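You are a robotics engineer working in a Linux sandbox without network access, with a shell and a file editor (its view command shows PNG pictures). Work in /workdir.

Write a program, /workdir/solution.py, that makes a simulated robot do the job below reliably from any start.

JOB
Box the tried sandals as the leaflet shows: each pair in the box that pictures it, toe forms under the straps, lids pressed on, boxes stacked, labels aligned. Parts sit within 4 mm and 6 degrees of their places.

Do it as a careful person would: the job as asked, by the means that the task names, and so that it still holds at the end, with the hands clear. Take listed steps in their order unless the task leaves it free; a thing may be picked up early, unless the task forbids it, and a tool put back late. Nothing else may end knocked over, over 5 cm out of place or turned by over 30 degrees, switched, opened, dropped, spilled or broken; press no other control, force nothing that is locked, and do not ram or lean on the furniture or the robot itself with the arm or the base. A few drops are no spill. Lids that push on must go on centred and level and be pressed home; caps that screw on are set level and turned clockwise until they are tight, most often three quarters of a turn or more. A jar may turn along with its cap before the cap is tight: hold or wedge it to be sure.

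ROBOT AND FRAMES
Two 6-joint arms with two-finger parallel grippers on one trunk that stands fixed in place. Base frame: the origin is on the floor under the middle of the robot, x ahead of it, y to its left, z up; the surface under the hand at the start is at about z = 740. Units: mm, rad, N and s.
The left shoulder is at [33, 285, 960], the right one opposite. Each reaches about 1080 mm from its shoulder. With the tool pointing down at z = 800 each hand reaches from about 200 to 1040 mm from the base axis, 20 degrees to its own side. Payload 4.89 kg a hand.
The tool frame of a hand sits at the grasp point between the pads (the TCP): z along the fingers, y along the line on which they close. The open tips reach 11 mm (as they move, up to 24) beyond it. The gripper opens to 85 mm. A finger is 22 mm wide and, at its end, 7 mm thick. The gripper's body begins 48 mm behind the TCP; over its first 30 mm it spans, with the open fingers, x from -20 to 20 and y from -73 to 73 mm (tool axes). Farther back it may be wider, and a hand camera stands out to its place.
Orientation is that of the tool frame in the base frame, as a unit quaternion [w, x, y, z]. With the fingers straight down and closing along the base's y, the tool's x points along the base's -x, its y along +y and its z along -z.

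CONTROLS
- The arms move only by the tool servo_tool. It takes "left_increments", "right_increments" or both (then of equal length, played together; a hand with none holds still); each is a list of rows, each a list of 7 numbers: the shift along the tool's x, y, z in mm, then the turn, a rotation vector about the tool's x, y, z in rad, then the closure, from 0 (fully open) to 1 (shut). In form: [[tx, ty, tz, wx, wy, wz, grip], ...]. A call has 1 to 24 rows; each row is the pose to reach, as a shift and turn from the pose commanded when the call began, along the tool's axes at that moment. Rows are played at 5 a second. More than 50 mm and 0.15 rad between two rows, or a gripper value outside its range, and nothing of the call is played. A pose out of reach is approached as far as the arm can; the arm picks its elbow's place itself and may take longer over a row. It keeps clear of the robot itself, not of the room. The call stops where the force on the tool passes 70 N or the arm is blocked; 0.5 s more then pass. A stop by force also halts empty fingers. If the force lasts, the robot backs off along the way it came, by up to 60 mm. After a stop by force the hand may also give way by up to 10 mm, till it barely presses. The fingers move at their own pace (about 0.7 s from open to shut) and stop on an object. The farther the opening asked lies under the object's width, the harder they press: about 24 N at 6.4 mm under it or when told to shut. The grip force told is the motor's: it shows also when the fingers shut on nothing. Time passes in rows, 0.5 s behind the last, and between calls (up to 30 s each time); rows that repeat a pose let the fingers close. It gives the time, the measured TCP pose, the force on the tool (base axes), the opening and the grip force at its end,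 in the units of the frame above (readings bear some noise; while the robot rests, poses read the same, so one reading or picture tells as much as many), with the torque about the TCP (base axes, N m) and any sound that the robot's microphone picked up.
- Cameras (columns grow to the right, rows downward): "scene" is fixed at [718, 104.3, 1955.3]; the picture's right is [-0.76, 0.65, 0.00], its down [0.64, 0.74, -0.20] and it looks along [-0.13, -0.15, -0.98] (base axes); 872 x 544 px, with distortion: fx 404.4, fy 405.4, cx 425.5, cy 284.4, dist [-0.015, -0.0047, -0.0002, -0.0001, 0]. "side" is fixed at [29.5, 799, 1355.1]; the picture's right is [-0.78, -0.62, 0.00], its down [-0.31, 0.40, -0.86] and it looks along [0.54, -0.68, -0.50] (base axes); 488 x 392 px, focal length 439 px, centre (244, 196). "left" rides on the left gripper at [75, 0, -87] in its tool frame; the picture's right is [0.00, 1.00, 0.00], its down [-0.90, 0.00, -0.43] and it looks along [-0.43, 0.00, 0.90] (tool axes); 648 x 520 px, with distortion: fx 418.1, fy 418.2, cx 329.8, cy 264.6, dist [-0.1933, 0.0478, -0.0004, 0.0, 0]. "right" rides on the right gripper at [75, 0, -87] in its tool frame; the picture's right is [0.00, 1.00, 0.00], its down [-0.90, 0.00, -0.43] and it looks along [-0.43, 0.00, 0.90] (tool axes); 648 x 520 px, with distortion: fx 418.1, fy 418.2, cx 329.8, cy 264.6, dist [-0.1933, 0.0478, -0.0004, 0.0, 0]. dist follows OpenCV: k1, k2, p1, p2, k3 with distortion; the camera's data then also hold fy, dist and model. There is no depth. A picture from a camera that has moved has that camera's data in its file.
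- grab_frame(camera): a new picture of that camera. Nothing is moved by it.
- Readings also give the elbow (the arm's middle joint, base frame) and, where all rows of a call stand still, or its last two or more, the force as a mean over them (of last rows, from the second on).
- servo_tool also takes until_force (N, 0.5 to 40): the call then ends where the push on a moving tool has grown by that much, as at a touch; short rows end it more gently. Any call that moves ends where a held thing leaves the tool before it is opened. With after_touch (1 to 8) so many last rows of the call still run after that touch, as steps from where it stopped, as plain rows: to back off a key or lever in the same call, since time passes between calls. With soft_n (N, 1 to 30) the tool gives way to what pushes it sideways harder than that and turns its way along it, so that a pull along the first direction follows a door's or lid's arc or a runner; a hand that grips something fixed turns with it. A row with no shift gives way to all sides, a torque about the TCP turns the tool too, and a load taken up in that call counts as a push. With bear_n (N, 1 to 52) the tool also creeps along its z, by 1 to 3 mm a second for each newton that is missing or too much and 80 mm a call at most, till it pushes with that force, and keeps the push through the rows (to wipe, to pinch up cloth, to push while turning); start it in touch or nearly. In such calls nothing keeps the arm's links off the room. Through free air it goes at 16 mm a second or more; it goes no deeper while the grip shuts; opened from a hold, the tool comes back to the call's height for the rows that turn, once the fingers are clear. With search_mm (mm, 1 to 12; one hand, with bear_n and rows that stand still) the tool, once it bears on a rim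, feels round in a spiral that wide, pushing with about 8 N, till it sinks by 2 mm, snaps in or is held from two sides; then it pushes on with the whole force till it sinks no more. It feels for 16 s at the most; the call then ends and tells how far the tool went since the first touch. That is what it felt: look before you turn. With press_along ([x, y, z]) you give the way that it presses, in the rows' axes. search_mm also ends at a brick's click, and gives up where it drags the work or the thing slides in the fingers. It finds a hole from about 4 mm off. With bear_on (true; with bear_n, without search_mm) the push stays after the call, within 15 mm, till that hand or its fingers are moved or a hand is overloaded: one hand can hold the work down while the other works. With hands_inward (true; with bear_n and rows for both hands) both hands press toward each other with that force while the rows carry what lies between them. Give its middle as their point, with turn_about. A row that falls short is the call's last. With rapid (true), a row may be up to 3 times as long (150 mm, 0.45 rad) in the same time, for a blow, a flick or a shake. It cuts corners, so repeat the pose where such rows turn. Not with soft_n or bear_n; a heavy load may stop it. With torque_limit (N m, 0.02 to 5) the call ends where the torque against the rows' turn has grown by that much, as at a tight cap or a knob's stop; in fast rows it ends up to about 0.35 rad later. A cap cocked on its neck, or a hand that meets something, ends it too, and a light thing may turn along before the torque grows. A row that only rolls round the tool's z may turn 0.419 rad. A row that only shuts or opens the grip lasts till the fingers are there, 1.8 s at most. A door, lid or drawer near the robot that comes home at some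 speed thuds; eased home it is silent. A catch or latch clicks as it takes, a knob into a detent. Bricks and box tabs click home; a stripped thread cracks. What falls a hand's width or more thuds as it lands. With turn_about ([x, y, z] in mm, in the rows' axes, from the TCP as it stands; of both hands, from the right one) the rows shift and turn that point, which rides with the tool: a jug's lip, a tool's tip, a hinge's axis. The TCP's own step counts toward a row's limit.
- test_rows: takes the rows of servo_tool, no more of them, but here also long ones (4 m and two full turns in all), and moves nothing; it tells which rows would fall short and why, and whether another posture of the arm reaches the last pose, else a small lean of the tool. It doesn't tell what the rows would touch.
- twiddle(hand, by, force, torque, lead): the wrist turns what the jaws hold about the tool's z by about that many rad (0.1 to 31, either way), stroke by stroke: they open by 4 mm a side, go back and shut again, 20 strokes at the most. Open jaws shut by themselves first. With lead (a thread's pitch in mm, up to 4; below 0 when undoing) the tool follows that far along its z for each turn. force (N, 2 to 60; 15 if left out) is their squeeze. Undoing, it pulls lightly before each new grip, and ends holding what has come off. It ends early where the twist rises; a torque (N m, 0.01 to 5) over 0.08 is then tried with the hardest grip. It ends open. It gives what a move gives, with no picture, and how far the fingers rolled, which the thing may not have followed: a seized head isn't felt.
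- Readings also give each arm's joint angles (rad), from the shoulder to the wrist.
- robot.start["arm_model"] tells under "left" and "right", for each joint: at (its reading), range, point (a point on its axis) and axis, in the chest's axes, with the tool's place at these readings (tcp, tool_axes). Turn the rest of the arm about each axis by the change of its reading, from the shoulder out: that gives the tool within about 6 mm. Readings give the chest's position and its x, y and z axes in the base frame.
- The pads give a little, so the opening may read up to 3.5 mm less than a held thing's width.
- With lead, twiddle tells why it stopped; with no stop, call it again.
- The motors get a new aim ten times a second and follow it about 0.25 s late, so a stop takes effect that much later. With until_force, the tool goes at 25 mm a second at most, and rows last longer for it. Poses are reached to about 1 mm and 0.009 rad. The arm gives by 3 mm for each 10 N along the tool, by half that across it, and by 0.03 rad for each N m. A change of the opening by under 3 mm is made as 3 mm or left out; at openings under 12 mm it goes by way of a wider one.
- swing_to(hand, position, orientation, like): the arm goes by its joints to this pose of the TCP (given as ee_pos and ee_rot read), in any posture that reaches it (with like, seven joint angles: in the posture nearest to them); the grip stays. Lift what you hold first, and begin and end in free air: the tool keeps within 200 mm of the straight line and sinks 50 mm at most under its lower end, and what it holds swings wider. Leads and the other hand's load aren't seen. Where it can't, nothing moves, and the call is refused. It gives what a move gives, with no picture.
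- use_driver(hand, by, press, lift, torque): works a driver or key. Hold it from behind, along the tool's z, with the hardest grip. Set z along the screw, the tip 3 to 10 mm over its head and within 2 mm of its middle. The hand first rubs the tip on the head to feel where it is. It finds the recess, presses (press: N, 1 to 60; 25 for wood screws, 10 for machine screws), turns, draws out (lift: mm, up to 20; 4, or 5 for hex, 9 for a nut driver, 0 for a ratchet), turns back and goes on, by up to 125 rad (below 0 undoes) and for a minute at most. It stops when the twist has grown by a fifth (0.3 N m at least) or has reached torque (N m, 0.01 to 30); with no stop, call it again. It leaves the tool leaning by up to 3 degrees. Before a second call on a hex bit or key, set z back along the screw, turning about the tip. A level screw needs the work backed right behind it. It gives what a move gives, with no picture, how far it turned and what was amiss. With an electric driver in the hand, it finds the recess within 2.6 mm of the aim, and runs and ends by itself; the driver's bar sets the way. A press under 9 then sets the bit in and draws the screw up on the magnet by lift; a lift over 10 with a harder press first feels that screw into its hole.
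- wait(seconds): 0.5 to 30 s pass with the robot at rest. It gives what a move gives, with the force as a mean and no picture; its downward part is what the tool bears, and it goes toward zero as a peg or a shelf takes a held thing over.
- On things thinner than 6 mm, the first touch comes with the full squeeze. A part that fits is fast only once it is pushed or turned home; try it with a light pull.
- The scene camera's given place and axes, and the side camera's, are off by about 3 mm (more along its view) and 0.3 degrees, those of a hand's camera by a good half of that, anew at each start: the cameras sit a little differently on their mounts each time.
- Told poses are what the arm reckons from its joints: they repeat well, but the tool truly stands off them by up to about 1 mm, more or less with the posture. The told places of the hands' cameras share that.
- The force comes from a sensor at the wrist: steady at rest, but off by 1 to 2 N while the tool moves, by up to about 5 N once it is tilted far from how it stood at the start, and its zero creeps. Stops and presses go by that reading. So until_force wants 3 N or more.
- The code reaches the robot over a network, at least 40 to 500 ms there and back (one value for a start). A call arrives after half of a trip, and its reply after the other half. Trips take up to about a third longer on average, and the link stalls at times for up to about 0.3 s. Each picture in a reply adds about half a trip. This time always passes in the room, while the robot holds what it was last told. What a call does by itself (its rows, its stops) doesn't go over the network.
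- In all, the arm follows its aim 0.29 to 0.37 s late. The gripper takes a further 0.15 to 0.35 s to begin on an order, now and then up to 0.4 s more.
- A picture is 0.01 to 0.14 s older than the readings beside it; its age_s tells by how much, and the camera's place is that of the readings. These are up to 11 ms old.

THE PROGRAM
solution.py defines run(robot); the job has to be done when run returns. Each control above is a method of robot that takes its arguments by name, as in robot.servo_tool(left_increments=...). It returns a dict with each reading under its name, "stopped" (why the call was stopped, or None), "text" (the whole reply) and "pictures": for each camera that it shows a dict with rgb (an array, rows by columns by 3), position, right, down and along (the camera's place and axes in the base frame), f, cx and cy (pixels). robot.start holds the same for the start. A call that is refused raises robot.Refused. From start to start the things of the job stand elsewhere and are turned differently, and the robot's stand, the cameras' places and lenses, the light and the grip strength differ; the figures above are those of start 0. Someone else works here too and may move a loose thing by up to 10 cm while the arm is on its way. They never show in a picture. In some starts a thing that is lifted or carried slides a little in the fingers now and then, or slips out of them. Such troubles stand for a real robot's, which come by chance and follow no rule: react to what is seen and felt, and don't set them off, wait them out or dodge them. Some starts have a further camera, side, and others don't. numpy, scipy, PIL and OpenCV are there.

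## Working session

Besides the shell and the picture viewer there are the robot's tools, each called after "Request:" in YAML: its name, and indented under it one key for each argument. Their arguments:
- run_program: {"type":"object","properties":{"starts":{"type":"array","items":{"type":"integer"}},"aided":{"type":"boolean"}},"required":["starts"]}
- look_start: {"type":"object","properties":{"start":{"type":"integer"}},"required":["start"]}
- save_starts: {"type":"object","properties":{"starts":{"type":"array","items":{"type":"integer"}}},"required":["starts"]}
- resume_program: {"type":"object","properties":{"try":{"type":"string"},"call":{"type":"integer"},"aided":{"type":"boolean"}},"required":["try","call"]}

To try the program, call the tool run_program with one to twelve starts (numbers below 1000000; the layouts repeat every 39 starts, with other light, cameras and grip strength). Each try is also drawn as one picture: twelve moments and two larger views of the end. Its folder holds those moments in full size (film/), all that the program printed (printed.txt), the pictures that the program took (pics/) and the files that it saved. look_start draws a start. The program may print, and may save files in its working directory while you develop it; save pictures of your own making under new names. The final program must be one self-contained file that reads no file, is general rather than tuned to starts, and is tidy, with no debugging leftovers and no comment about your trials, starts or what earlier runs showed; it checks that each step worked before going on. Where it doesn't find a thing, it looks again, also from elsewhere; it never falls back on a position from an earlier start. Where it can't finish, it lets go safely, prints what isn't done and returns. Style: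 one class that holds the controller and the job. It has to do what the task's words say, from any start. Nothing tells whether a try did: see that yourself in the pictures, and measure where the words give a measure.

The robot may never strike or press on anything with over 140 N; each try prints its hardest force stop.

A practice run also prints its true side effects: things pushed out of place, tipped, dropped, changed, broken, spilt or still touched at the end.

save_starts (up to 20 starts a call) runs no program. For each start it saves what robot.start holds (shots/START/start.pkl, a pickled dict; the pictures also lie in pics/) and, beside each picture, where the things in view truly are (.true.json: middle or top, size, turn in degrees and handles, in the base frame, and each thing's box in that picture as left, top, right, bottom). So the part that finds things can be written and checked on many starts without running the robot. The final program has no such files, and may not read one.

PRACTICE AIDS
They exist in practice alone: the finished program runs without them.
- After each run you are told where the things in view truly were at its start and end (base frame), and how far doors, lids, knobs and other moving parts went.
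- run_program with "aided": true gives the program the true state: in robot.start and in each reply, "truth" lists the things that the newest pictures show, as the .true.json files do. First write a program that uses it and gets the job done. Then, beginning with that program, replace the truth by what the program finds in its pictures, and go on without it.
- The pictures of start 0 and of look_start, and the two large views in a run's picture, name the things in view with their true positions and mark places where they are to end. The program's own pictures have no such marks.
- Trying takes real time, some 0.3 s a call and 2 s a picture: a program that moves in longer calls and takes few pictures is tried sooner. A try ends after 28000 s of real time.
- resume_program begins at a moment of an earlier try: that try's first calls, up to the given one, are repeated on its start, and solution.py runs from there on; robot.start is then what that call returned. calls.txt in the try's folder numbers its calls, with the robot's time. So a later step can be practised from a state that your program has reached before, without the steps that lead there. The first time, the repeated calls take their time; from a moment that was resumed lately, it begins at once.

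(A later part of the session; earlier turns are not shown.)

View /workdir/tmp/m0.png

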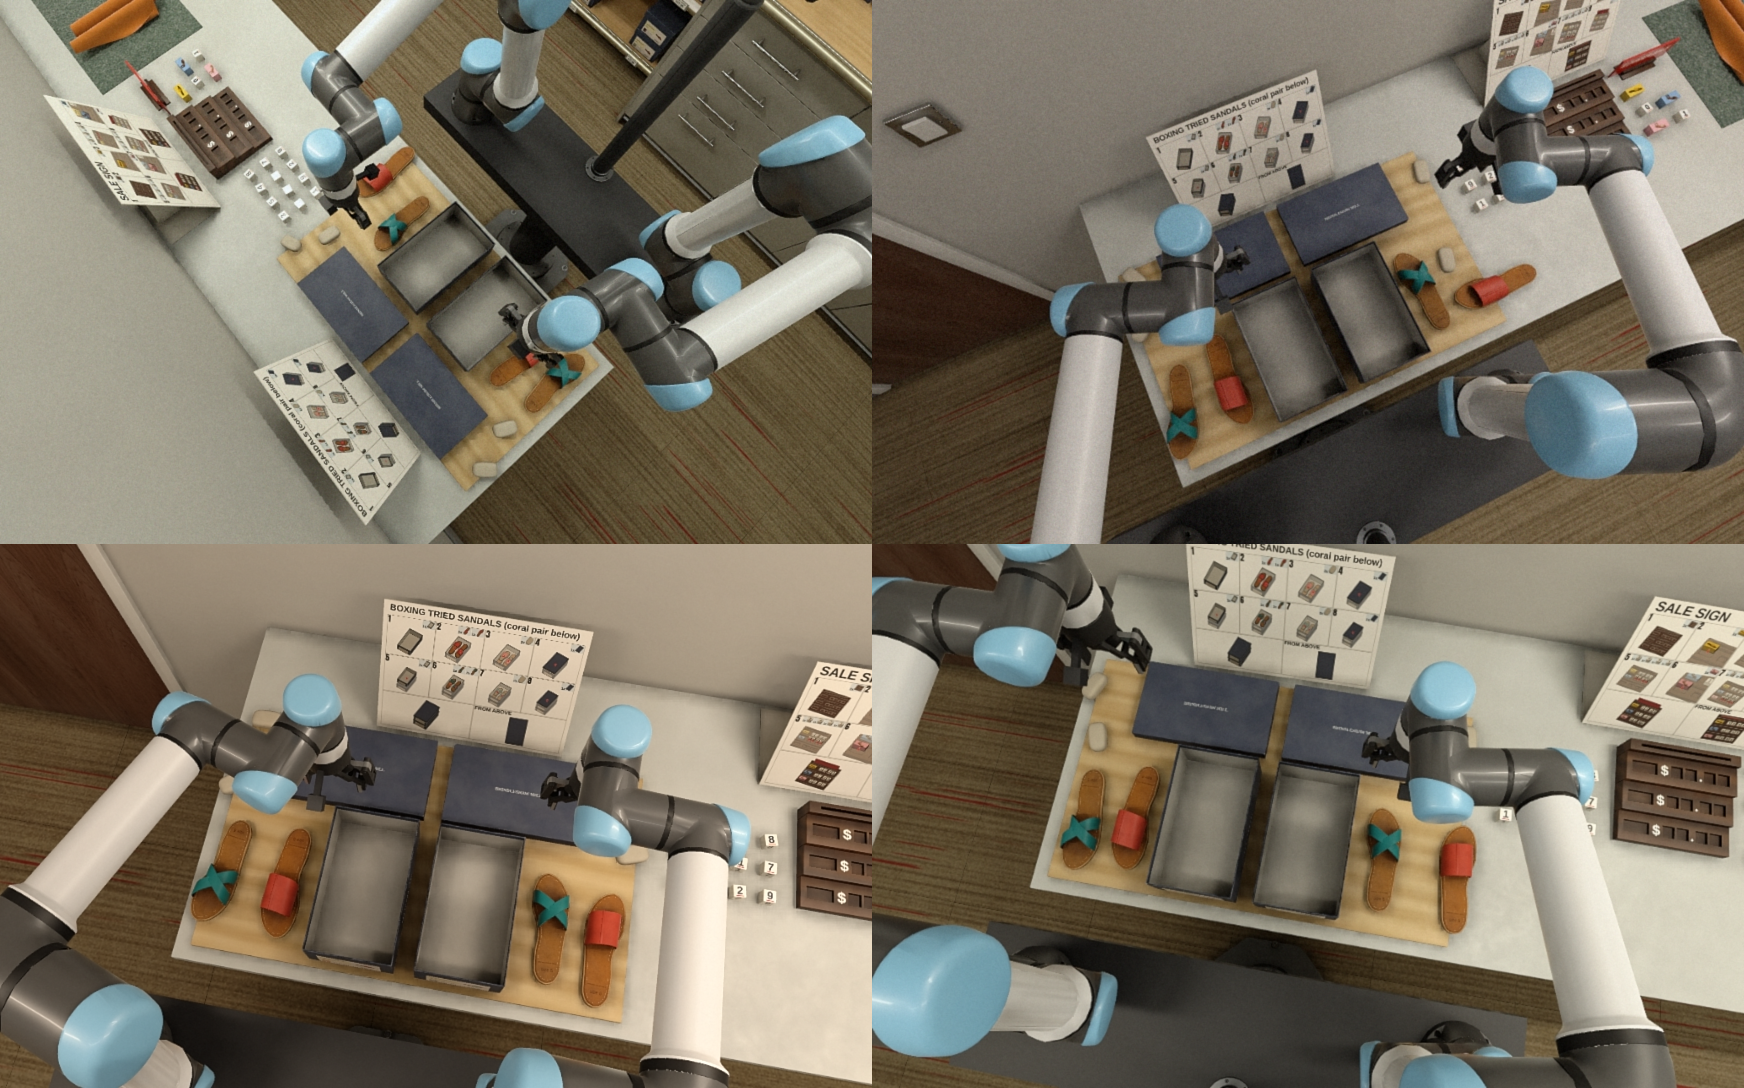

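View /workdir/tmp/side.png

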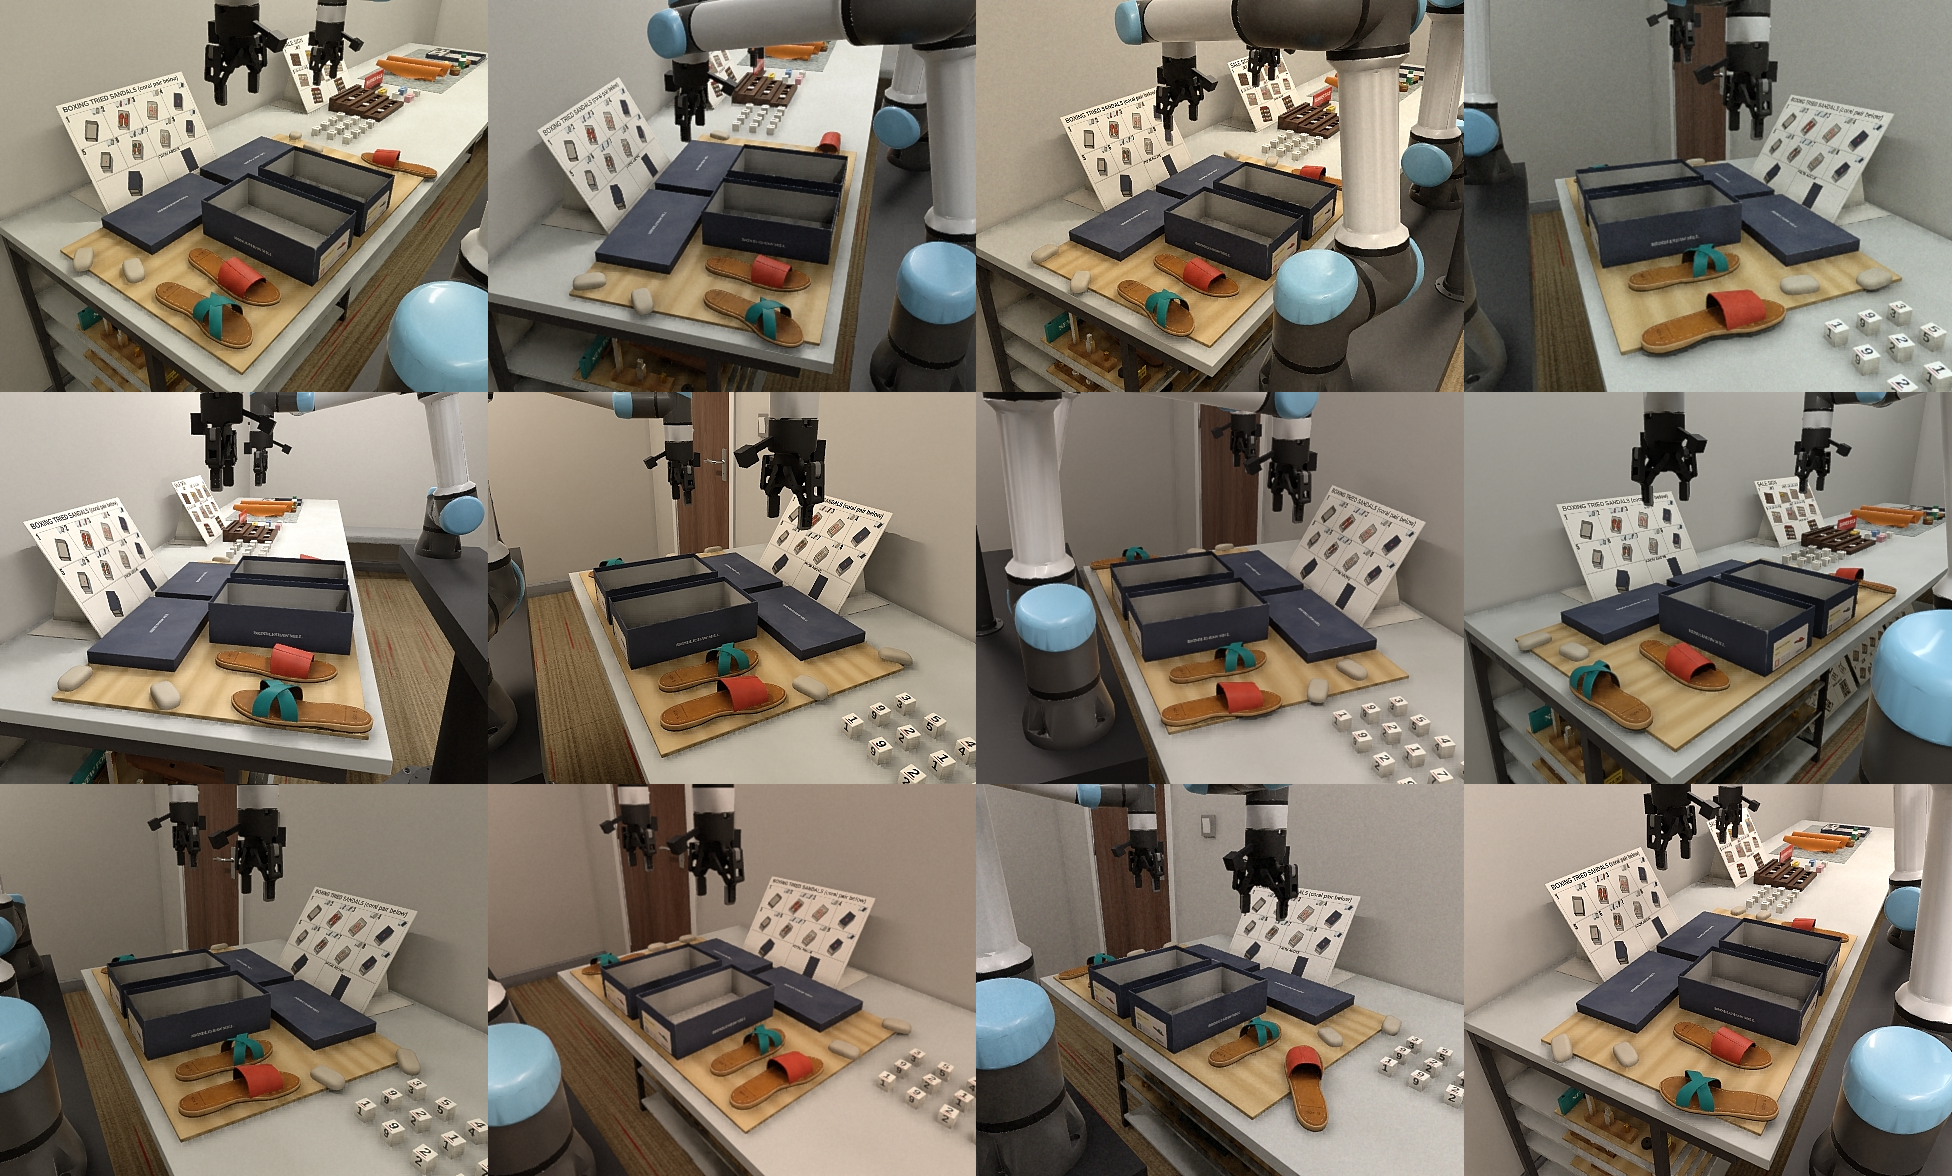

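Request:
look_start:
  start: 6

```text
time: 0.0
left_ee_pos: [670.9, 279.3, 1066.0]
left_ee_rot: [0.0, 0.0, 1.0, 0.0]
left_force: [0.0, 0.0, 0.0]
left_torque: [0.0, 0.0, 0.0]
left_width: 85.3
left_gripper_force: 0.0
left_joint angles: [0.01, 0.298, 0.0, 1.422, 1.719, 1.571, 0.012]
left_elbow: [184.8, 411.8, 1366.0]
right_ee_pos: [547.7, -246.2, 1073.0]
right_ee_rot: [-0.001, 0.0, 1.0, 0.0]
right_force: [0.0, 0.0, 0.0]
right_torque: [0.0, 0.0, 0.0]
right_width: 85.3
right_gripper_force: 0.0
right_joint angles: [0.08, 0.035, 0.0, 1.716, 1.749, 1.571, 0.08]
right_elbow: [73.9, -412.0, 1385.0]
chest position: [0.0, 0.2, 959.9]
chest axes: [[1.0, 0.0, 0.0], [0.0, 1.0, 0.0], [0.0, 0.0, 1.0]]
pictures: runs/003_start6/pics/000_scene.png, runs/003_start6/pics/000_right.png, runs/003_start6/pics/000_left.png, runs/003_start6/pics/000_side.png
```

```bash
cd /workdir; cat > summ2.py <<'E'
import json,glob,pickle,sys
for s in range(39):
    T={}
    for f in glob.glob(f'shots/{s}/pics/*.true.json'):
        for t in json.load(open(f))['things']:
            T[(t['name'],tuple(t['centre']))]=t
    b=[t for t in T.values() if t['name']=='coral sandal box'][0]
    bx,by=b['centre'][:2]
    out=f"{s:2d} box({bx:.0f},{by:.0f},{b['yaw']:.0f}) "
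    for k in sorted(T):
        t=T[k]
        if 'cube' in k[0] or 'board' in k[0] or 'leaflet' in k[0] or t is b: continue
        x,y=t['centre'][0]-bx,t['centre'][1]-by
        n=t['name'][:2]
        if n in('la','na'):
            if (round(x),round(y)) in [(0,-216),(272,-280),(272,64)]: continue
        if n=='co' and abs(x+3)<1.5 and abs(y-167.5)<1.5: continue
        if n=='te' and abs(x+3)<1.5 and abs(y+383)<1.5: continue
        out+=f" {n}({x:.0f},{y:.0f},{t['yaw']:.0f}"+(f",t{t['tilt']}" if t['tilt'] else '')+")"
    print(out)
E
python3 summ2.py; python3 - <<'E'
import json,glob
N={}
for f in glob.glob('/workdir/shots/*/pics/*.true.json'):
    for t in json.load(open(f))['things']:
        N.setdefault(t['name'],t)
for n,t in N.items(): print(t)
E
```

```text
 0 box(490,103,-90)  co(-73,-547,2) te(-27,277,-177) to(169,279,-27) to(195,-498,174) to(285,322,138) to(301,-556,-70,t13)
 1 box(390,3,-90)  co(-73,-566,88,t4) te(-27,300,162) to(44,-479,165) to(202,318,-54) to(297,-537,165) to(337,292,28)
 2 box(440,53,-90)  co(-27,-492,-3) te(-3,304,172) to(184,-537,-71) to(195,332,125) to(334,-508,153) to(356,300,-87)
 3 box(440,153,-90)  co(-17,-548,2) te(-27,277,-177) to(164,-506,170) to(167,300,18) to(289,341,153,t15) to(304,-539,-174)
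 4 box(540,203,-90)  co(-11,-508,176) te(-57,299,-5) to(170,298,-49) to(180,-543,-121) to(280,-555,155,t17) to(351,278,-93)
 5 box(490,3,-90)  co(-27,-492,-3) te(-27,277,-177) to(140,-521,-71) to(160,313,100) to(332,347,180,t17) to(375,-514,144,t13)
 6 box(390,103,-90)  co(-51,-521,-3) te(-63,320,1) to(149,-536,52) to(177,317,140) to(255,-495,104) to(289,342,-159,t16)
 7 box(540,103,-90)  co(-47,-564,-10,t8) te(14,324,-4) to(192,-561,-56,t12) to(195,282,-174) to(290,-555,6,t22) to(302,313,-89)
 8 box(440,153,-90)  co(-27,-493,-3) te(-27,277,-177) to(142,-531,-75) to(142,323,92) to(309,339,9,t20) to(328,-561,59,t11)
 9 box(540,53,-90)  co(-27,-493,-3) te(-27,277,-177) to(161,321,-4) to(164,-516,102) to(301,325,-5) to(351,-540,113)
10 box(540,3,-90)  co(-22,-557,42,t5) te(-45,294,2) to(150,340,2,t22) to(155,-492,-116) to(299,323,13) to(319,-560,-164,t16)
11 box(390,53,-90)  co(-27,-493,-3) te(-65,304,13) to(160,287,-29) to(172,-544,-98) to(272,-541,78) to(295,336,141,t17)
12 box(390,103,-90)  co(-27,-492,-3) te(-27,277,-177) to(140,-497,99) to(186,301,50) to(332,-523,136) to(375,282,-87,t20)
13 box(440,153,-90)  co(-27,-492,-3) te(-27,277,-177) to(158,-546,22) to(170,282,-47) to(314,294,-176) to(342,-533,-5)
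14 box(490,53,-90)  co(-36,-524,0) te(-50,301,-176) to(143,-480,-27) to(147,271,-79) to(231,290,-138) to(312,-545,-11)
15 box(490,3,-90)  co(-27,-492,-3) co(-7,211,0) te(-22,316,6) to(140,-563,90,t11) to(203,300,44) to(335,-546,73) to(362,325,-36)
16 box(490,53,-90)  co(-27,-493,-3) te(-27,277,-177) to(156,290,166) to(163,-541,-167) to(277,312,123) to(372,-514,126,t15)
17 box(540,203,-90)  co(-63,-553,-37,t6) te(-27,277,-177) to(151,309,90) to(171,-502,-173) to(280,277,-1) to(355,-538,167)
18 box(440,103,-90)  co(-27,-493,-3) te(-27,277,-177) to(146,308,80) to(195,-498,174) to(336,301,149) to(368,-533,46,t16)
19 box(390,53,-90)  co(-8,-565,129,t5) te(-50,309,-180) to(152,-551,-132,t16) to(156,292,-104) to(300,-498,-174) to(300,341,20,t17)
20 box(440,103,-90)  co(-27,-493,-3) te(-27,277,-177) to(195,331,161) to(198,-470,-3) to(317,296,-153) to(364,-486,-4)
21 box(540,103,-90)  co(-27,-492,-3) te(-27,277,-177) to(168,-534,96) to(201,317,58) to(258,-538,22) to(330,270,6)
22 box(390,203,-90)  co(-27,-493,-3) te(-27,277,-177) to(180,-548,64) to(188,313,95) to(347,315,126) to(362,-507,-67)
23 box(490,153,-90)  co(-24,150,-180) co(12,-565,56,t4) te(-61,-372,-174) te(-12,311,-20) to(166,-560,-65,t11) to(176,266,0) to(322,304,154) to(380,-512,172,t11)
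24 box(440,103,-90)  co(-50,-556,-44,t5) te(-27,277,-177) te(18,-373,174) to(147,340,164,t19) to(165,-557,69,t12) to(261,281,-42) to(380,-492,-176,t11)
25 box(390,3,-90)  co(-27,-492,-3) te(-40,308,166) to(162,-532,113) to(197,323,170) to(348,-529,21) to(375,305,68,t15)
26 box(490,203,-90)  co(-27,-493,-3) te(-27,277,-177) to(131,309,79) to(171,-541,50) to(250,281,100) to(334,-506,79)
27 box(540,153,-90)  co(-27,-493,-3) te(-27,277,-177) to(145,-535,-13) to(178,304,65) to(304,-554,78,t13) to(328,300,143)
28 box(540,53,-90)  co(-27,-493,-3) te(-54,319,-172) to(176,298,-69) to(195,-498,174) to(302,322,-115) to(367,-557,37,t21)
29 box(490,103,-90)  co(-94,-545,-35) te(-27,277,-177) to(141,-504,85) to(186,302,-144) to(284,341,162,t17) to(345,-525,-126)
30 box(490,53,-90)  co(-27,-492,-3) te(-28,320,-9) to(156,295,86) to(199,-539,42) to(304,328,141) to(322,-491,-159)
31 box(490,53,-90)  co(-66,-532,-168) te(-39,305,9) to(199,-540,-97) to(205,309,-98) to(326,305,82) to(355,-518,4)
32 box(390,203,-90)  co(-27,-493,-3) te(-7,292,-178) to(179,-562,-155,t14) to(191,321,-122) to(328,272,46) to(365,-556,-72,t13)
33 box(440,103,-90)  co(-80,-560,-151,t7) te(-27,277,-177) to(109,-553,-48,t15) to(141,314,-69) to(345,-558,82,t12) to(357,299,178)
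34 box(540,153,-90)  co(-74,150,-1) co(-27,-493,-3) te(-27,277,-177) to(195,-498,174) to(195,302,15) to(335,313,136) to(373,-500,76,t19)
35 box(490,203,-90)  co(-14,-529,15) te(-27,277,-177) to(181,298,-141) to(189,-529,-128) to(337,-513,-138) to(357,307,0)
36 box(440,103,-90)  co(-27,-492,-3) te(-27,277,-177) to(177,-557,145,t14) to(187,305,-165) to(275,-545,87) to(375,294,114,t15)
37 box(490,53,-90)  co(-27,-493,-3) te(-35,323,-2) to(137,270,-108) to(182,-485,-98) to(321,323,162) to(361,-561,-180,t18)
38 box(590,153,-90)  co(-89,-558,-143,t6) te(-27,277,-177) to(169,-506,56) to(175,305,-47) to(315,305,-70) to(337,-522,-10)
{'name': 'coral slide sandal', 'centre': [423.0, -395.0, 775.0], 'size': [239.0, 80.0, 52.0], 'yaw': 2.0, 'tilt': 0, 'foot_top_z': [749.0, 801.0], 'box': [177, 289, 322, 354]}
{'name': 'toe form', 'centre': [607.0, 453.0, 758.0], 'size': [70.0, 40.0, 18.0], 'yaw': 18.0, 'tilt': 0, 'foot_top_z': [749.0, 768.0]}
{'name': 'lagoon sandal box', 'centre': [440.0, -63.0, 797.0], 'size': [174.0, 300.0, 96.0], 'yaw': -90.0, 'tilt': 0, 'foot_top_z': [749.0, 845.0], 'box': [122, 179, 278, 269]}
{'name': 'teal cross-strap sandal', 'centre': [413.0, 430.0, 774.0], 'size': [230.0, 78.0, 49.0], 'yaw': -177.0, 'tilt': 0, 'foot_top_z': [749.0, 798.0], 'box': [110, 164, 145, 183]}
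{'name': 'navy box lid', 'centre': [712.0, 217.0, 763.0], 'size': [181.0, 307.0, 28.0], 'yaw': 180.0, 'tilt': 0, 'foot_top_z': [749.0, 777.0], 'box': [228, 162, 311, 200]}
{'name': 'returns board', 'centre': [540.0, 45.0, 744.0], 'size': [880.0, 530.0, 9.0], 'yaw': -90.0, 'tilt': 0, 'foot_top_z': [740.0, 749.0], 'box': [101, 162, 438, 356]}
{'name': 'number one cube', 'centre': [580.0, -484.0, 754.0], 'size': [26.0, 26.0, 28.0], 'yaw': -88.0, 'tilt': 0, 'foot_top_z': [740.0, 768.0], 'box': [359, 319, 386, 348]}
{'name': 'number nine cube', 'centre': [642.0, -484.0, 754.0], 'size': [26.0, 26.0, 28.0], 'yaw': -89.0, 'tilt': 0, 'foot_top_z': [740.0, 768.0], 'box': [392, 309, 418, 337]}
{'name': 'number three cube', 'centre': [704.0, -484.0, 754.0], 'size': [26.0, 26.0, 28.0], 'yaw': -92.0, 'tilt': 0, 'foot_top_z': [740.0, 768.0], 'box': [422, 301, 449, 327]}
{'name': 'coral sandal box', 'centre': [440.0, 153.0, 797.0], 'size': [174.0, 300.0, 96.0], 'yaw': -90.0, 'tilt': 0, 'foot_top_z': [749.0, 845.0], 'box': [111, 158, 240, 227]}
{'name': 'number five cube', 'centre': [654.0, -646.0, 754.0], 'size': [26.0, 26.0, 28.0], 'yaw': -85.0, 'tilt': 0, 'foot_top_z': [740.0, 768.0], 'box': [288, 110, 296, 119]}
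{'name': 'boxing leaflet', 'centre': [878.0, -91.0, 873.0], 'size': [420.0, 193.0, 265.0], 'yaw': -90.0, 'tilt': 0, 'foot_top_z': [740.0, 1005.0], 'box': [295, 113, 424, 249]}
{'name': 'number two cube', 'centre': [642.0, -596.0, 754.0], 'size': [26.0, 26.0, 28.0], 'yaw': -98.0, 'tilt': 0, 'foot_top_z': [740.0, 768.0], 'box': [413, 349, 440, 377]}
```

View /workdir/runs/003_start6/pics/000_scene.png

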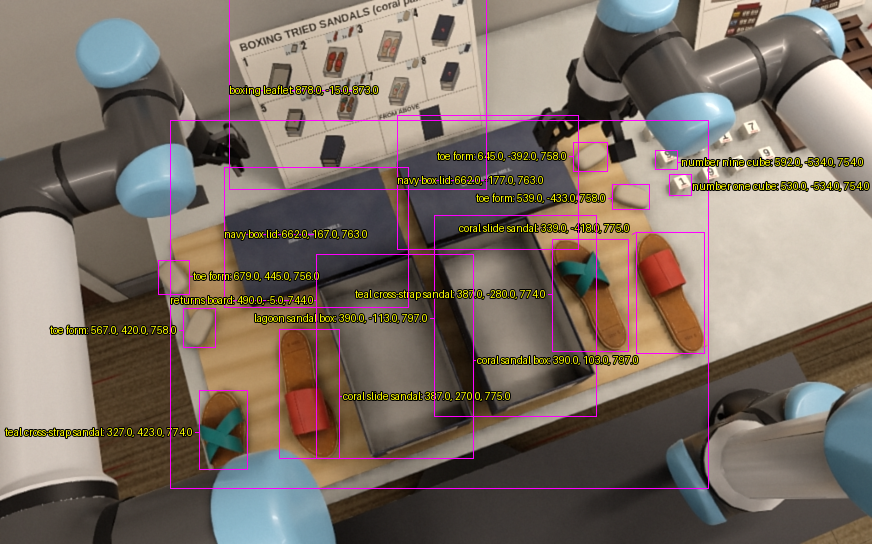

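```bash
cd /workdir; cat > base.py <<'E'
import numpy as np, cv2, pickle
from scipy.spatial.transform import Rotation as Rot

def quat2R(q): return Rot.from_quat([q[1],q[2],q[3],q[0]]).as_matrix()
def R2quat(R):
    q=Rot.from_matrix(R).as_quat(); return [float(q[3]),float(q[0]),float(q[1]),float(q[2])]
DOWN=np.diag([-1.,1.,-1.])
def Rz(a): return Rot.from_euler('z',a,degrees=True).as_matrix()
def Ry(a): return Rot.from_euler('y',a,degrees=True).as_matrix()
def Rx(a): return Rot.from_euler('x',a,degrees=True).as_matrix()
class B:
    def __init__(s,robot):
        s.r=robot; s.last=robot.start; s.grip={'left':0.,'right':0.}; s.n=0
    def pose(s,h): return np.array(s.last[h+'_ee_pos'],float),quat2R(s.last[h+'_ee_rot'])
    def rows(s,h,p,R,g,step=45,astep=0.14):
        p0,R0=s.pose(h)
        d=R0.T@(np.array(p,float)-p0); w=Rot.from_matrix(R0.T@R).as_rotvec()
        n=int(max(1,np.ceil(np.linalg.norm(d)/step),np.ceil(np.linalg.norm(w)/astep)))
        return [[*map(float,d*k/n),*map(float,w*k/n),g] for k in range(1,n+1)]
    def move(s,h,p,R=None,g=None,step=45,astep=0.14,hold=0,**kw):
        if R is None: R=s.pose(h)[1]
        if g is None: g=s.grip[h]
        s.grip[h]=g
        while True:
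            rows=s.rows(h,p,R,g,step,astep)
            more=len(rows)+hold>24
            rows=rows[:20] if more else rows+[rows[-1]]*hold
            s.last=s.r.servo_tool(**{h+'_increments':rows},**kw)
            if s.last['stopped'] or not more: break
        pp,RR=s.pose(h)
        print(f"move {h} to {np.round(p,1)} got {pp} err {np.degrees(Rot.from_matrix(RR.T@R).magnitude()):.1f}deg F {s.last[h+'_force']} T {s.last[h+'_torque']} w {s.last[h+'_width']} gf {s.last[h+'_gripper_force']} stop {s.last['stopped']} t {s.last['time']}")
        return s.last
    def cam_at(s,h,c,R):
        return s.move(h,np.array(c,float)-R@np.array([75,0,-87.]),R)
    def shot(s,cam,name=None):
        r=s.r.grab_frame(camera=cam)
        pic=r['pictures'][cam]
        if name: cv2.imwrite(f'{name}.png',pic['rgb'][:,:,::-1])
        return pic
E
cat base.py > solution.py; cat >> solution.py <<'E'
def run(robot):
    b=B(robot)
    print(robot.start.get('truth'))
    r=b.move('right',[500,-350,1100],DOWN)
    print(r['text']); print(r.keys(), r['pictures'].keys())
    R=Ry(-38)@DOWN
    b.cam_at('left',[570,-15,1040],R); b.shot('left','a0')
    k=1
    for (x,z) in ((690,1030),(660,965)):
      for y in (135,35,-65,-165):
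        b.cam_at('left',[x,y,z],R); b.shot('left',f'a{k}'); k+=1
    r=robot.grab_frame(camera='scene'); print(r['text']); print(r.keys())
E
```

```text
(no output)
```

Request:
run_program:
  starts: [6]
  aided: true

```text
start 6: the program ran to its end; ended at 21 s after 20 calls; force stops 0; side effects: none; picture: runs/004_start6/film.png
truly, at the start (base frame, mm): coral slide sandal middle [339.0, -418.0, 775.0], turned -3.0 degrees; toe form middle [567.0, 420.0, 758.0], turned 140.0 degrees; coral slide sandal middle [387.0, 270.0, 775.0], turned 177.0 degrees; toe form middle [539.0, -433.0, 758.0], turned 52.0 degrees; lagoon sandal box middle [390.0, -113.0, 797.0], turned -90.0 degrees; teal cross-strap sandal middle [327.0, 423.0, 774.0], turned 1.0 degrees; toe form middle [679.0, 445.0, 756.0], turned -159.0 degrees; teal cross-strap sandal middle [387.0, -280.0, 774.0], turned 3.0 degrees; toe form middle [645.0, -392.0, 758.0], turned 104.0 degrees; navy box lid middle [662.0, 167.0, 763.0], turned 180.0 degrees; navy box lid middle [662.0, -177.0, 763.0], turned 180.0 degrees; returns board middle [490.0, -5.0, 744.0], turned -90.0 degrees; number one cube middle [530.0, -534.0, 754.0], turned -88.0 degrees; boxing leaflet middle [878.0, -15.0, 873.0], turned -90.0 degrees; number nine cube middle [592.0, -534.0, 754.0], turned -89.0 degrees; coral sandal box middle [390.0, 103.0, 797.0], turned -90.0 degrees
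truly, at the end (base frame, mm): coral slide sandal middle [339.0, -418.0, 775.0], turned -3.0 degrees; toe form middle [567.0, 420.0, 758.0], turned 140.0 degrees; coral slide sandal middle [387.0, 270.0, 775.0], turned 177.0 degrees; toe form middle [539.0, -433.0, 758.0], turned 52.0 degrees; lagoon sandal box middle [390.0, -113.0, 797.0], turned -90.0 degrees; teal cross-strap sandal middle [327.0, 423.0, 774.0], turned 1.0 degrees; toe form middle [679.0, 445.0, 756.0], turned -159.0 degrees; teal cross-strap sandal middle [387.0, -280.0, 774.0], turned 3.0 degrees; toe form middle [645.0, -392.0, 758.0], turned 104.0 degrees; navy box lid middle [662.0, 167.0, 763.0], turned 180.0 degrees; navy box lid middle [662.0, -177.0, 763.0], turned 180.0 degrees; boxing leaflet middle [878.0, -15.0, 873.0], turned -90.0 degrees; returns board middle [490.0, -5.0, 744.0], turned -90.0 degrees; number one cube middle [530.0, -534.0, 754.0], turned -88.0 degrees; number nine cube middle [592.0, -534.0, 754.0], turned -89.0 degrees; number three cube middle [654.0, -534.0, 754.0], turned -92.0 degrees
9.1, 1066.0]
left_ee_rot: [0.0, 0.0, 1.0, 0.0]
left_force: [-0.5, -0.5, 0.0]
left_torque: [0.08, -0.08, 0.0]
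left_width: 85.3
left_gripper_force: 0.1
left_joint angles: [0.01, 0.298, 0.0, 1.422, 1.719, 1.571, 0.012]
left_elbow: [184.8, 411.8, 1366.0]
right_ee_pos: [499.8, -349.5, 1099.2]
right_ee_rot: [0.0, 0.0, 1.0, 0.003]
right_force: [0.5, 0.0, 0.3]
right_torque: [0.0, 0.05, -0.01]
right_width: 85.3
right_gripper_force: 0.1
right_joint angles: [-0.15, -0.155, 0.0, 1.824, 1.669, 1.566, -0.15]
right_elbow: [-3.8, -403.0, 1380.1]
right joints allow a turn about the tool's z of: [3.142, -2.793]
chest position: [0.0, 0.2, 959.9]
chest axes: [[1.0, -0.0001, -0.0001], [0.0001, 1.0, 0.0], [0.0001, 0.0, 1.0]]
dict_keys(['stopped', 'text', 'time', 'left_ee_pos', 'left_ee_rot', 'left_force', 'left_torque', 'left_width', 'left_gripper_force', 'left_joint angles', 'left_elbow', 'right_ee_pos', 'right_ee_rot', 'right_force', 'right_torque', 'right_width', 'right_gripper_force', 'right_joint angles', 'right_elbow', "right joints allow a turn about the tool's z of", 'chest position', 'chest axes', 'truth', 'pictures']) dict_keys([])
move left to [ 682.7  -15.  1017.6] got [ 681.7  -15.2 1018. ] err 0.3deg F [0.7, -0.8, -2.7] T [0.09, -0.16, 0.12] w 85.3 gf 0.0 stop None t 3.5
move left to [ 802.7  135.  1007.6] got [ 803.5  135.  1007.3] err 0.4deg F [0.2, -1.3, -2.5] T [0.14, -0.21, 0.16] w 85.3 gf 0.0 stop None t 5.5
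move left to [ 802.7   35.  1007.6] got [ 803.    34.5 1007.7] err 0.2deg F [0.6, -1.2, -1.9] T [0.12, -0.1, 0.14] w 85.3 gf 0.0 stop None t 7.2
move left to [ 802.7  -65.  1007.6] got [ 803.3  -63.8 1007.6] err 0.1deg F [1.5, -1.0, -2.6] T [0.11, -0.06, 0.13] w 85.3 gf 0.1 stop None t 9.7
move left to [ 802.7 -165.  1007.6] got [ 802.2 -166.1 1006.9] err 0.2deg F [1.3, -0.9, -1.8] T [0.1, -0.02, 0.12] w 85.3 gf 0.1 stop None t 12.2
move left to [772.7 135.  942.6] got [772.9 135.6 943.3] err 0.3deg F [1.5, -1.0, -1.7] T [0.12, 0.0, 0.13] w 85.3 gf 0.1 stop None t 14.6
move left to [772.7  35.  942.6] got [773.6  35.4 942.1] err 0.4deg F [1.0, -1.2, -2.3] T [0.13, -0.1, 0.15] w 85.3 gf 0.1 stop None t 17.0
move left to [772.7 -65.  942.6] got [772.7 -65.2 942.6] err 0.2deg F [1.0, -1.1, -2.3] T [0.13, -0.08, 0.15] w 85.3 gf 0.1 stop None t 18.6
move left to [ 772.7 -165.   942.6] got [ 772.  -164.9  943. ] err 0.3deg F [0.9, -0.3, -2.1] T [0.03, -0.1, 0.08] w 85.3 gf 0.0 stop None t 20.3
taken
dict_keys(['stopped', 'text', 'taken', 'truth', 'pictures'])
```

```bash
cd /workdir; ls -R runs/004_start6; cat runs/004_start6/calls.txt | cut -c1-200; python3 -c "
import cv2,numpy as np
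d='runs/004_start6/'
import glob
f=lambda k:cv2.imread(glob.glob(d+f'**/a{k}.png',recursive=True)[0])[::-1,::-1]
cv2.imwrite('tmp/a.png',cv2.resize(f(0),None,fx=2.2,fy=2.2,interpolation=cv2.INTER_CUBIC))
for k in range(1,9): cv2.imwrite(f'tmp/a{k}.png',cv2.resize(f(k),None,fx=2.2,fy=2.2,interpolation=cv2.INTER_CUBIC))
"
```

```text
runs/004_start6:
a0.png
a1.png
a2.png
a3.png
a4.png
a5.png
a6.png
a7.png
a8.png
calls.txt
film
film.png
pics
printed.txt
solution.py

runs/004_start6/film:
00_0s.png
01_0s.png
02_5s.png
03_5s.png
04_12s.png
05_12s.png
06_19s.png
07_19s.png
08_21s.png
09_21s.png
10_21s.png
11_21s.png

runs/004_start6/pics:
000_left.json
000_left.png
000_right.json
000_right.png
000_scene.json
000_scene.png
000_side.json
000_side.png
003_left.json
003_left.png
006_left.json
006_left.png
008_left.json
008_left.png
010_left.json
010_left.png
013_left.json
013_left.png
015_left.json
015_left.png
017_left.json
017_left.png
020_left.json
020_left.png
022_left.json
022_left.png
023_scene.json
023_scene.png
1 1.3 s servo_tool
2 3.5 s servo_tool
3 3.6 s grab_frame
4 5.5 s servo_tool
5 5.7 s grab_frame
6 7.2 s servo_tool
7 7.4 s grab_frame
8 9.7 s servo_tool
9 9.8 s grab_frame
10 12.2 s servo_tool
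11 12.4 s grab_frame
12 14.6 s servo_tool
13 14.7 s grab_frame
14 17.0 s servo_tool
15 17.1 s grab_frame
16 18.6 s servo_tool
17 18.9 s grab_frame
18 20.3 s servo_tool
19 20.4 s grab_frame
20 20.7 s grab_frame
```

View /workdir/tmp/a.png

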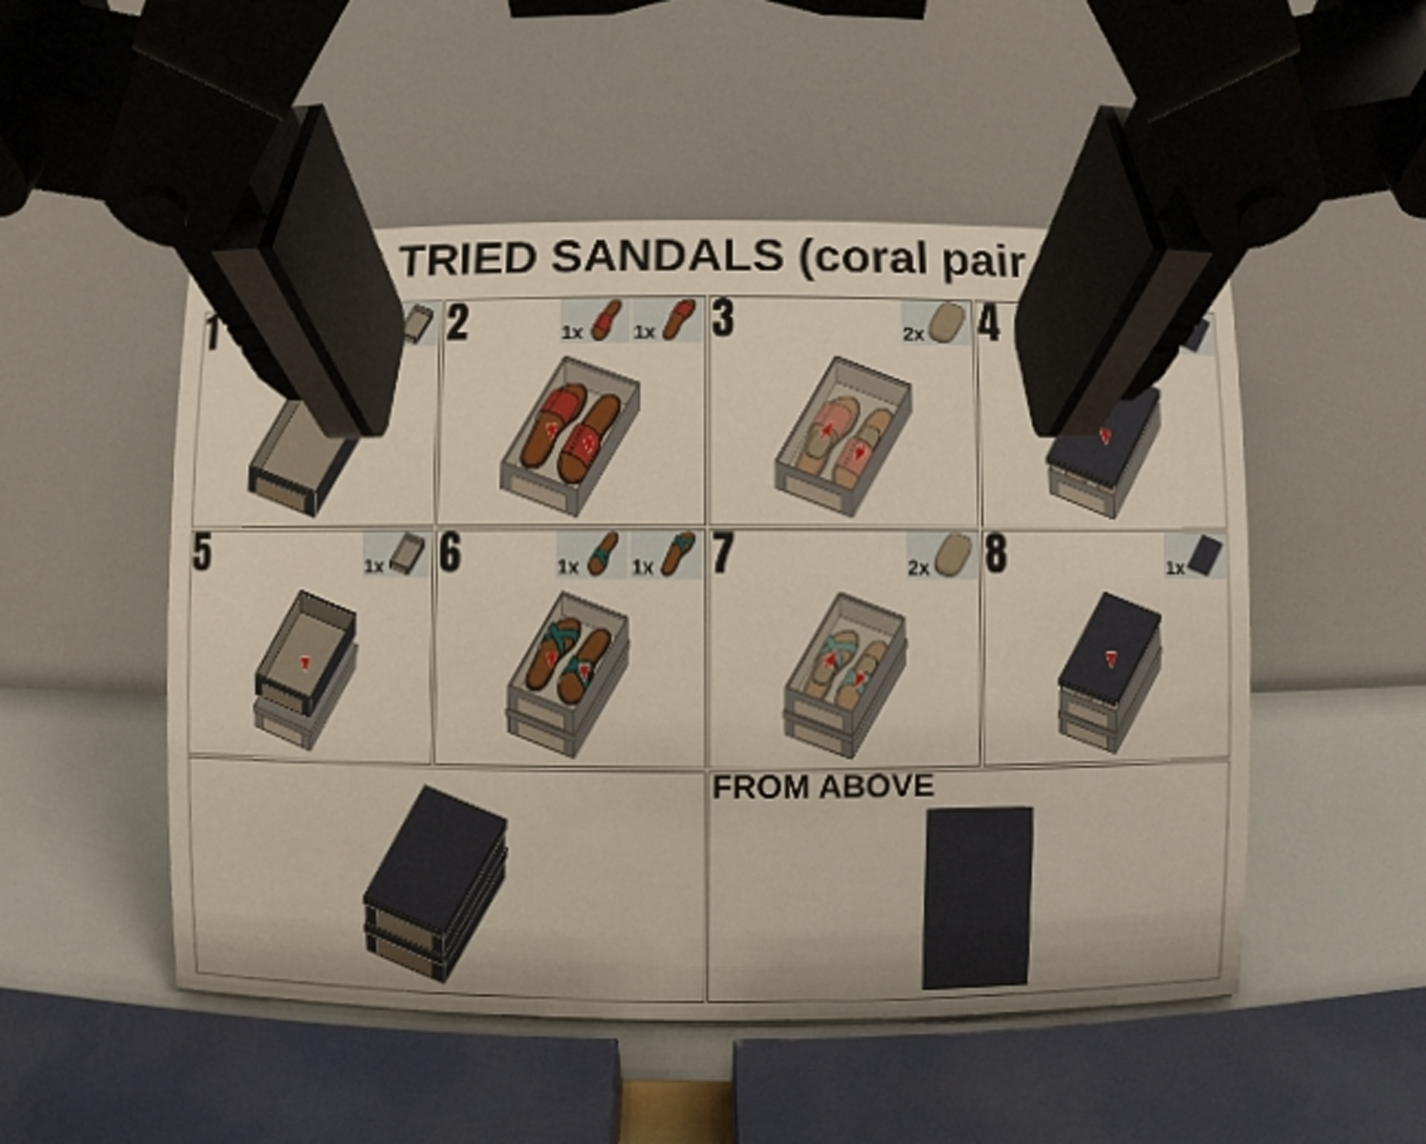

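View /workdir/tmp/a2.png

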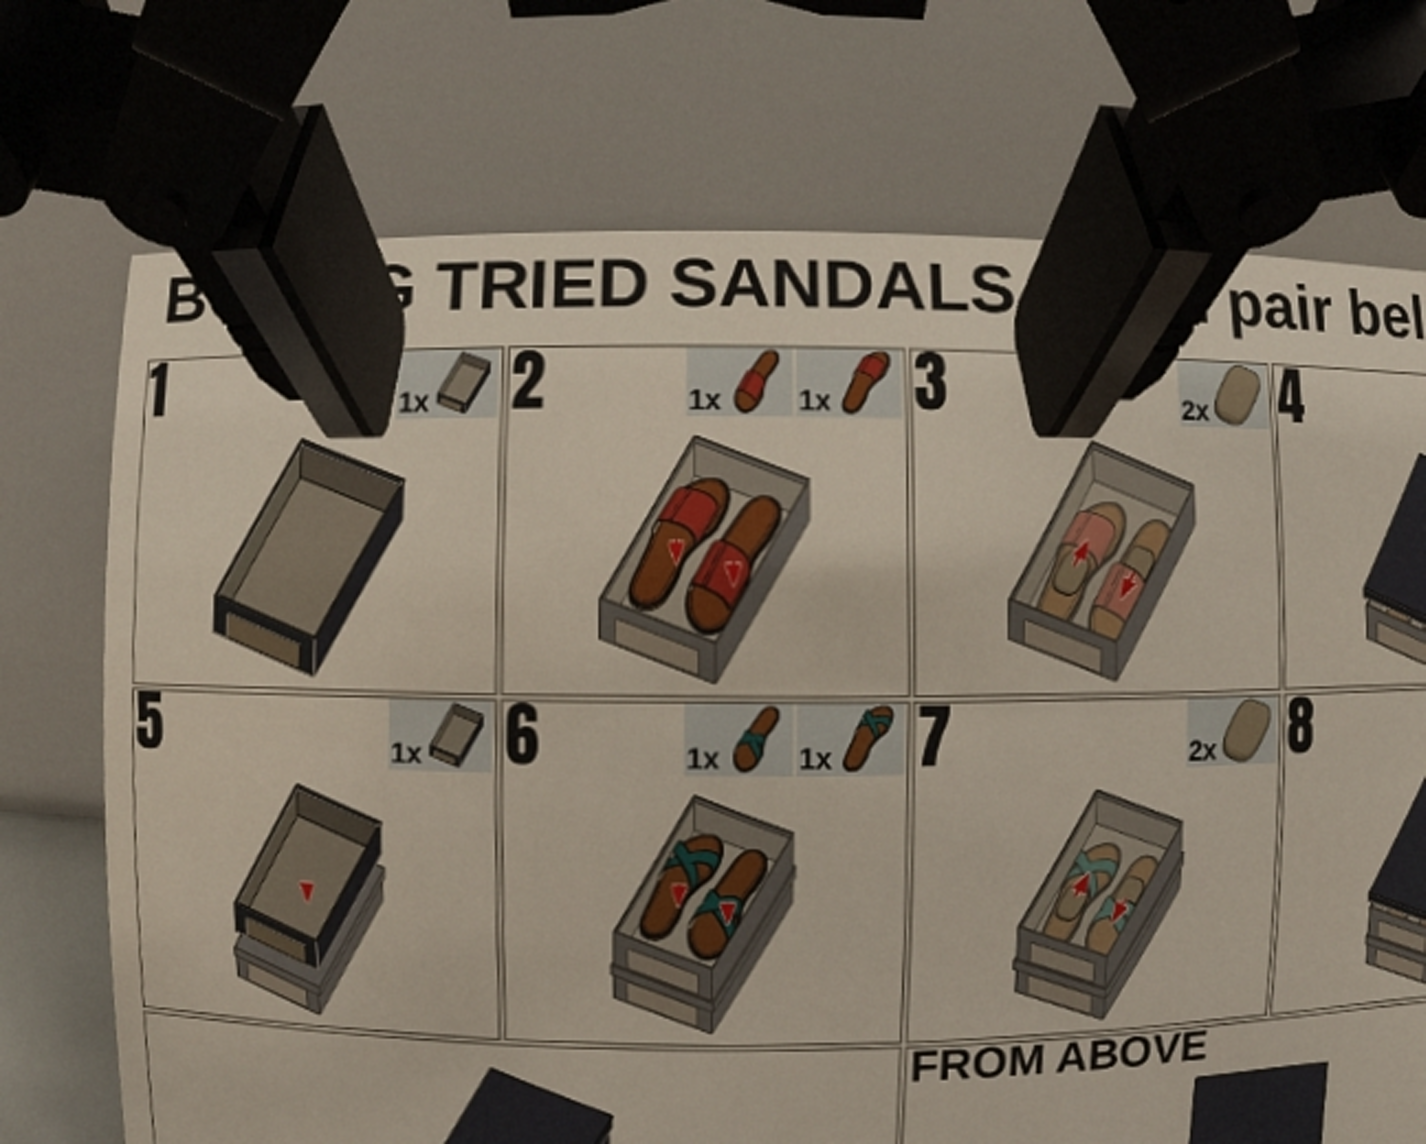

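View /workdir/runs/004_start6/film.png

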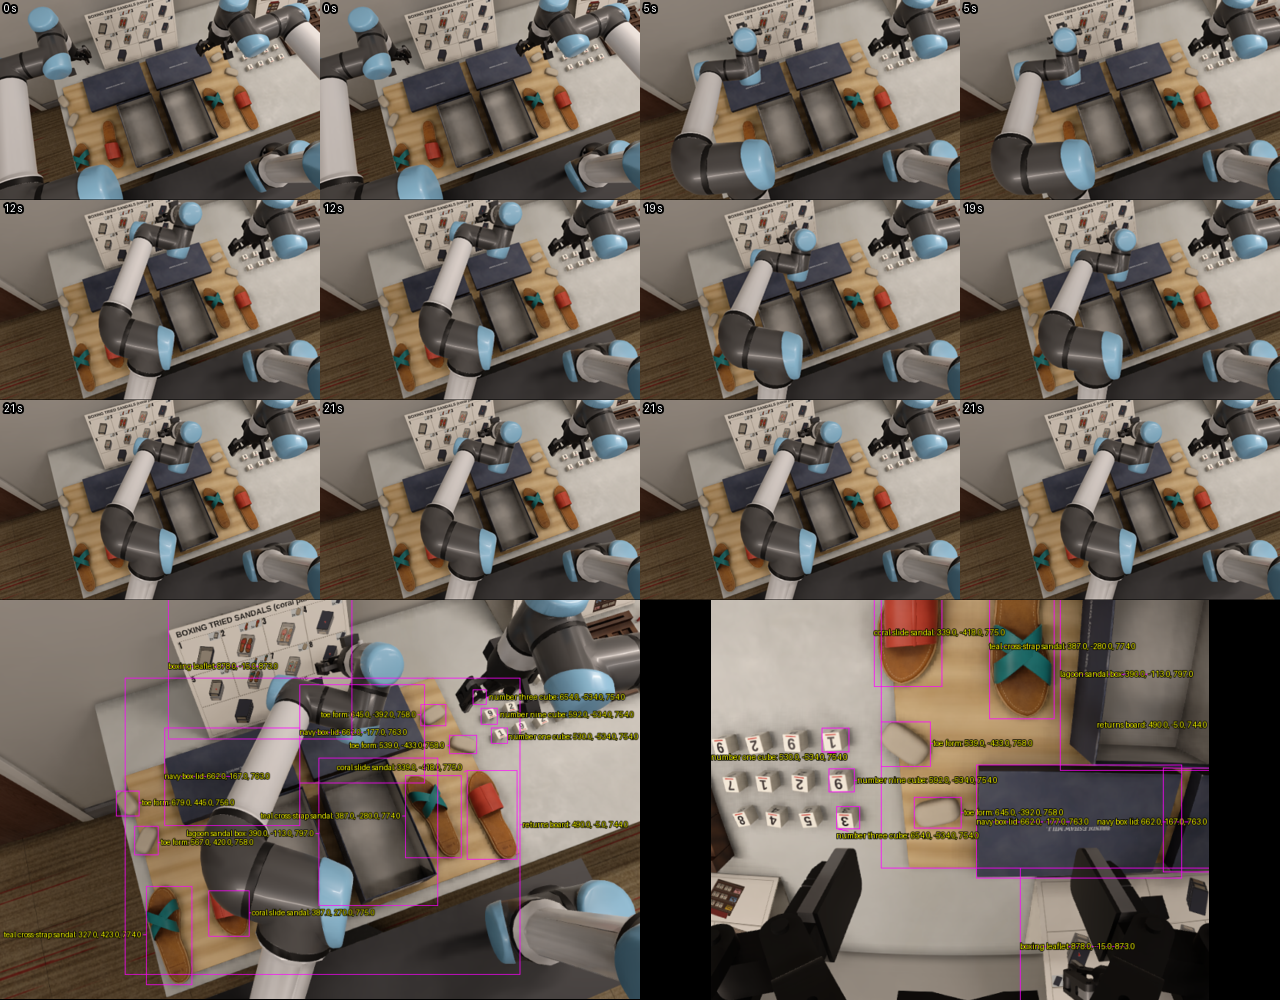

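```bash
cd /workdir; cat runs/004_start6/pics/003_left.json; echo; cat > cam.py <<'E'
import numpy as np, cv2, json
class Cam:
    def __init__(s,d,rgb=None):
        s.p=np.array(d['position'],float)
        A=np.array([d['right'],d['down'],d['along']],float)
        U,_,V=np.linalg.svd(A); s.A=U@V
        s.fx=d['f']; s.fy=d.get('fy',d['f']); s.cx=d['cx']; s.cy=d['cy']
        s.k=np.array(d.get('dist',[0]*5),float); s.rgb=d.get('rgb',rgb)
    def project(s,P):
        q=(np.asarray(P,float)-s.p)@s.A.T
        z=np.maximum(q[...,2],1e-3)
        x=q[...,0]/z; y=q[...,1]/z; r2=np.minimum(x*x+y*y,2.5)
        k1,k2,p1,p2,k3=s.k
        g=1+r2*(k1+r2*(k2+r2*k3))
        xd=x*g+2*p1*x*y+p2*(r2+2*x*x); yd=y*g+p1*(r2+2*y*y)+2*p2*x*y
        return np.stack([s.fx*xd+s.cx,s.fy*yd+s.cy],-1)
    def ray(s,uv):
        uv=np.asarray(uv,float)
        xd=(uv[...,0]-s.cx)/s.fx; yd=(uv[...,1]-s.cy)/s.fy
        x,y=xd.copy(),yd.copy(); k1,k2,p1,p2,k3=s.k
        for _ in range(25):
            r2=x*x+y*y; g=1+r2*(k1+r2*(k2+r2*k3))
            x,y=(xd-2*p1*x*y-p2*(r2+2*x*x))/g,(yd-p1*(r2+2*y*y)-2*p2*x*y)/g
        return np.stack([x,y,np.ones_like(x)],-1)@s.A
    def onz(s,uv,z):
        d=s.ray(uv); t=(z-s.p[2])/d[...,2]
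        return s.p+d*t[...,None]
    def sample(s,P,img=None,interp=cv2.INTER_CUBIC):
        uv=s.project(P).astype(np.float32)
        return cv2.remap(s.rgb if img is None else img,uv[...,0],uv[...,1],interp)
def load(js,png=None):
    return Cam(json.load(open(js)),cv2.imread(png or js.replace('.json','.png')))
def plane(o,u,v,w,h,res):
    a,b=np.meshgrid((np.arange(int(w*res))+.5)/res,(np.arange(int(h*res))+.5)/res)
    return np.array(o,float)+a[...,None]*np.array(u,float)+b[...,None]*np.array(v,float)
E
python3 - <<'E'
from cam import *
from scipy.optimize import minimize
d='runs/004_start6/'
ids=[3,6,8,10,13,15,17,20,22]
C=[load(d+f'pics/{i:03d}_left.json',d+f'a{k}.png') for k,i in enumerate(ids)]
def P(x0,a,res):
    a=np.radians(a); up=np.array([np.sin(a),0,np.cos(a)])
    return plane(np.array([x0,200,740])+up*300,[0,-1,0],-up,430,300,res)
def cost(v):
    G=[cv2.cvtColor(C[i].sample(P(*v,1)),6).astype(np.float32)[50:200,130:290] for i in (0,2,3)]
    G=[g-cv2.GaussianBlur(g,(0,0),6) for g in G]
    return -sum((G[i]*G[j]).sum()/np.sqrt((G[i]**2).sum()*(G[j]**2).sum()) for i,j in((0,1),(1,2),(0,2)))
best=min(((cost((x,a)),x,a) for x in range(770,815,3) for a in range(18,36,1)))
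print(best); r=minimize(cost,best[1:],method='Nelder-Mead'); print(r.x,r.fun)
cv2.imwrite('tmp/leaf.png',C[0].sample(P(*r.x,3)))
E
```

```text
{"position": [569.1, -16.0, 1040.3], "right": [-0.0051, 1.0, 0.0011], "down": [0.4492, 0.0013, 0.8934], "along": [0.8934, 0.005, -0.4492], "f": 418.1, "cx": 329.8, "cy": 264.6, "fy": 418.2, "dist": [-0.1933, 0.0478, -0.0004, 0.0, 0], "model": "radial", "age_s": 0.044}
(np.float32(-2.646206), 776, 31)
[780.90698039  29.88307741] -2.8307416439056396
```

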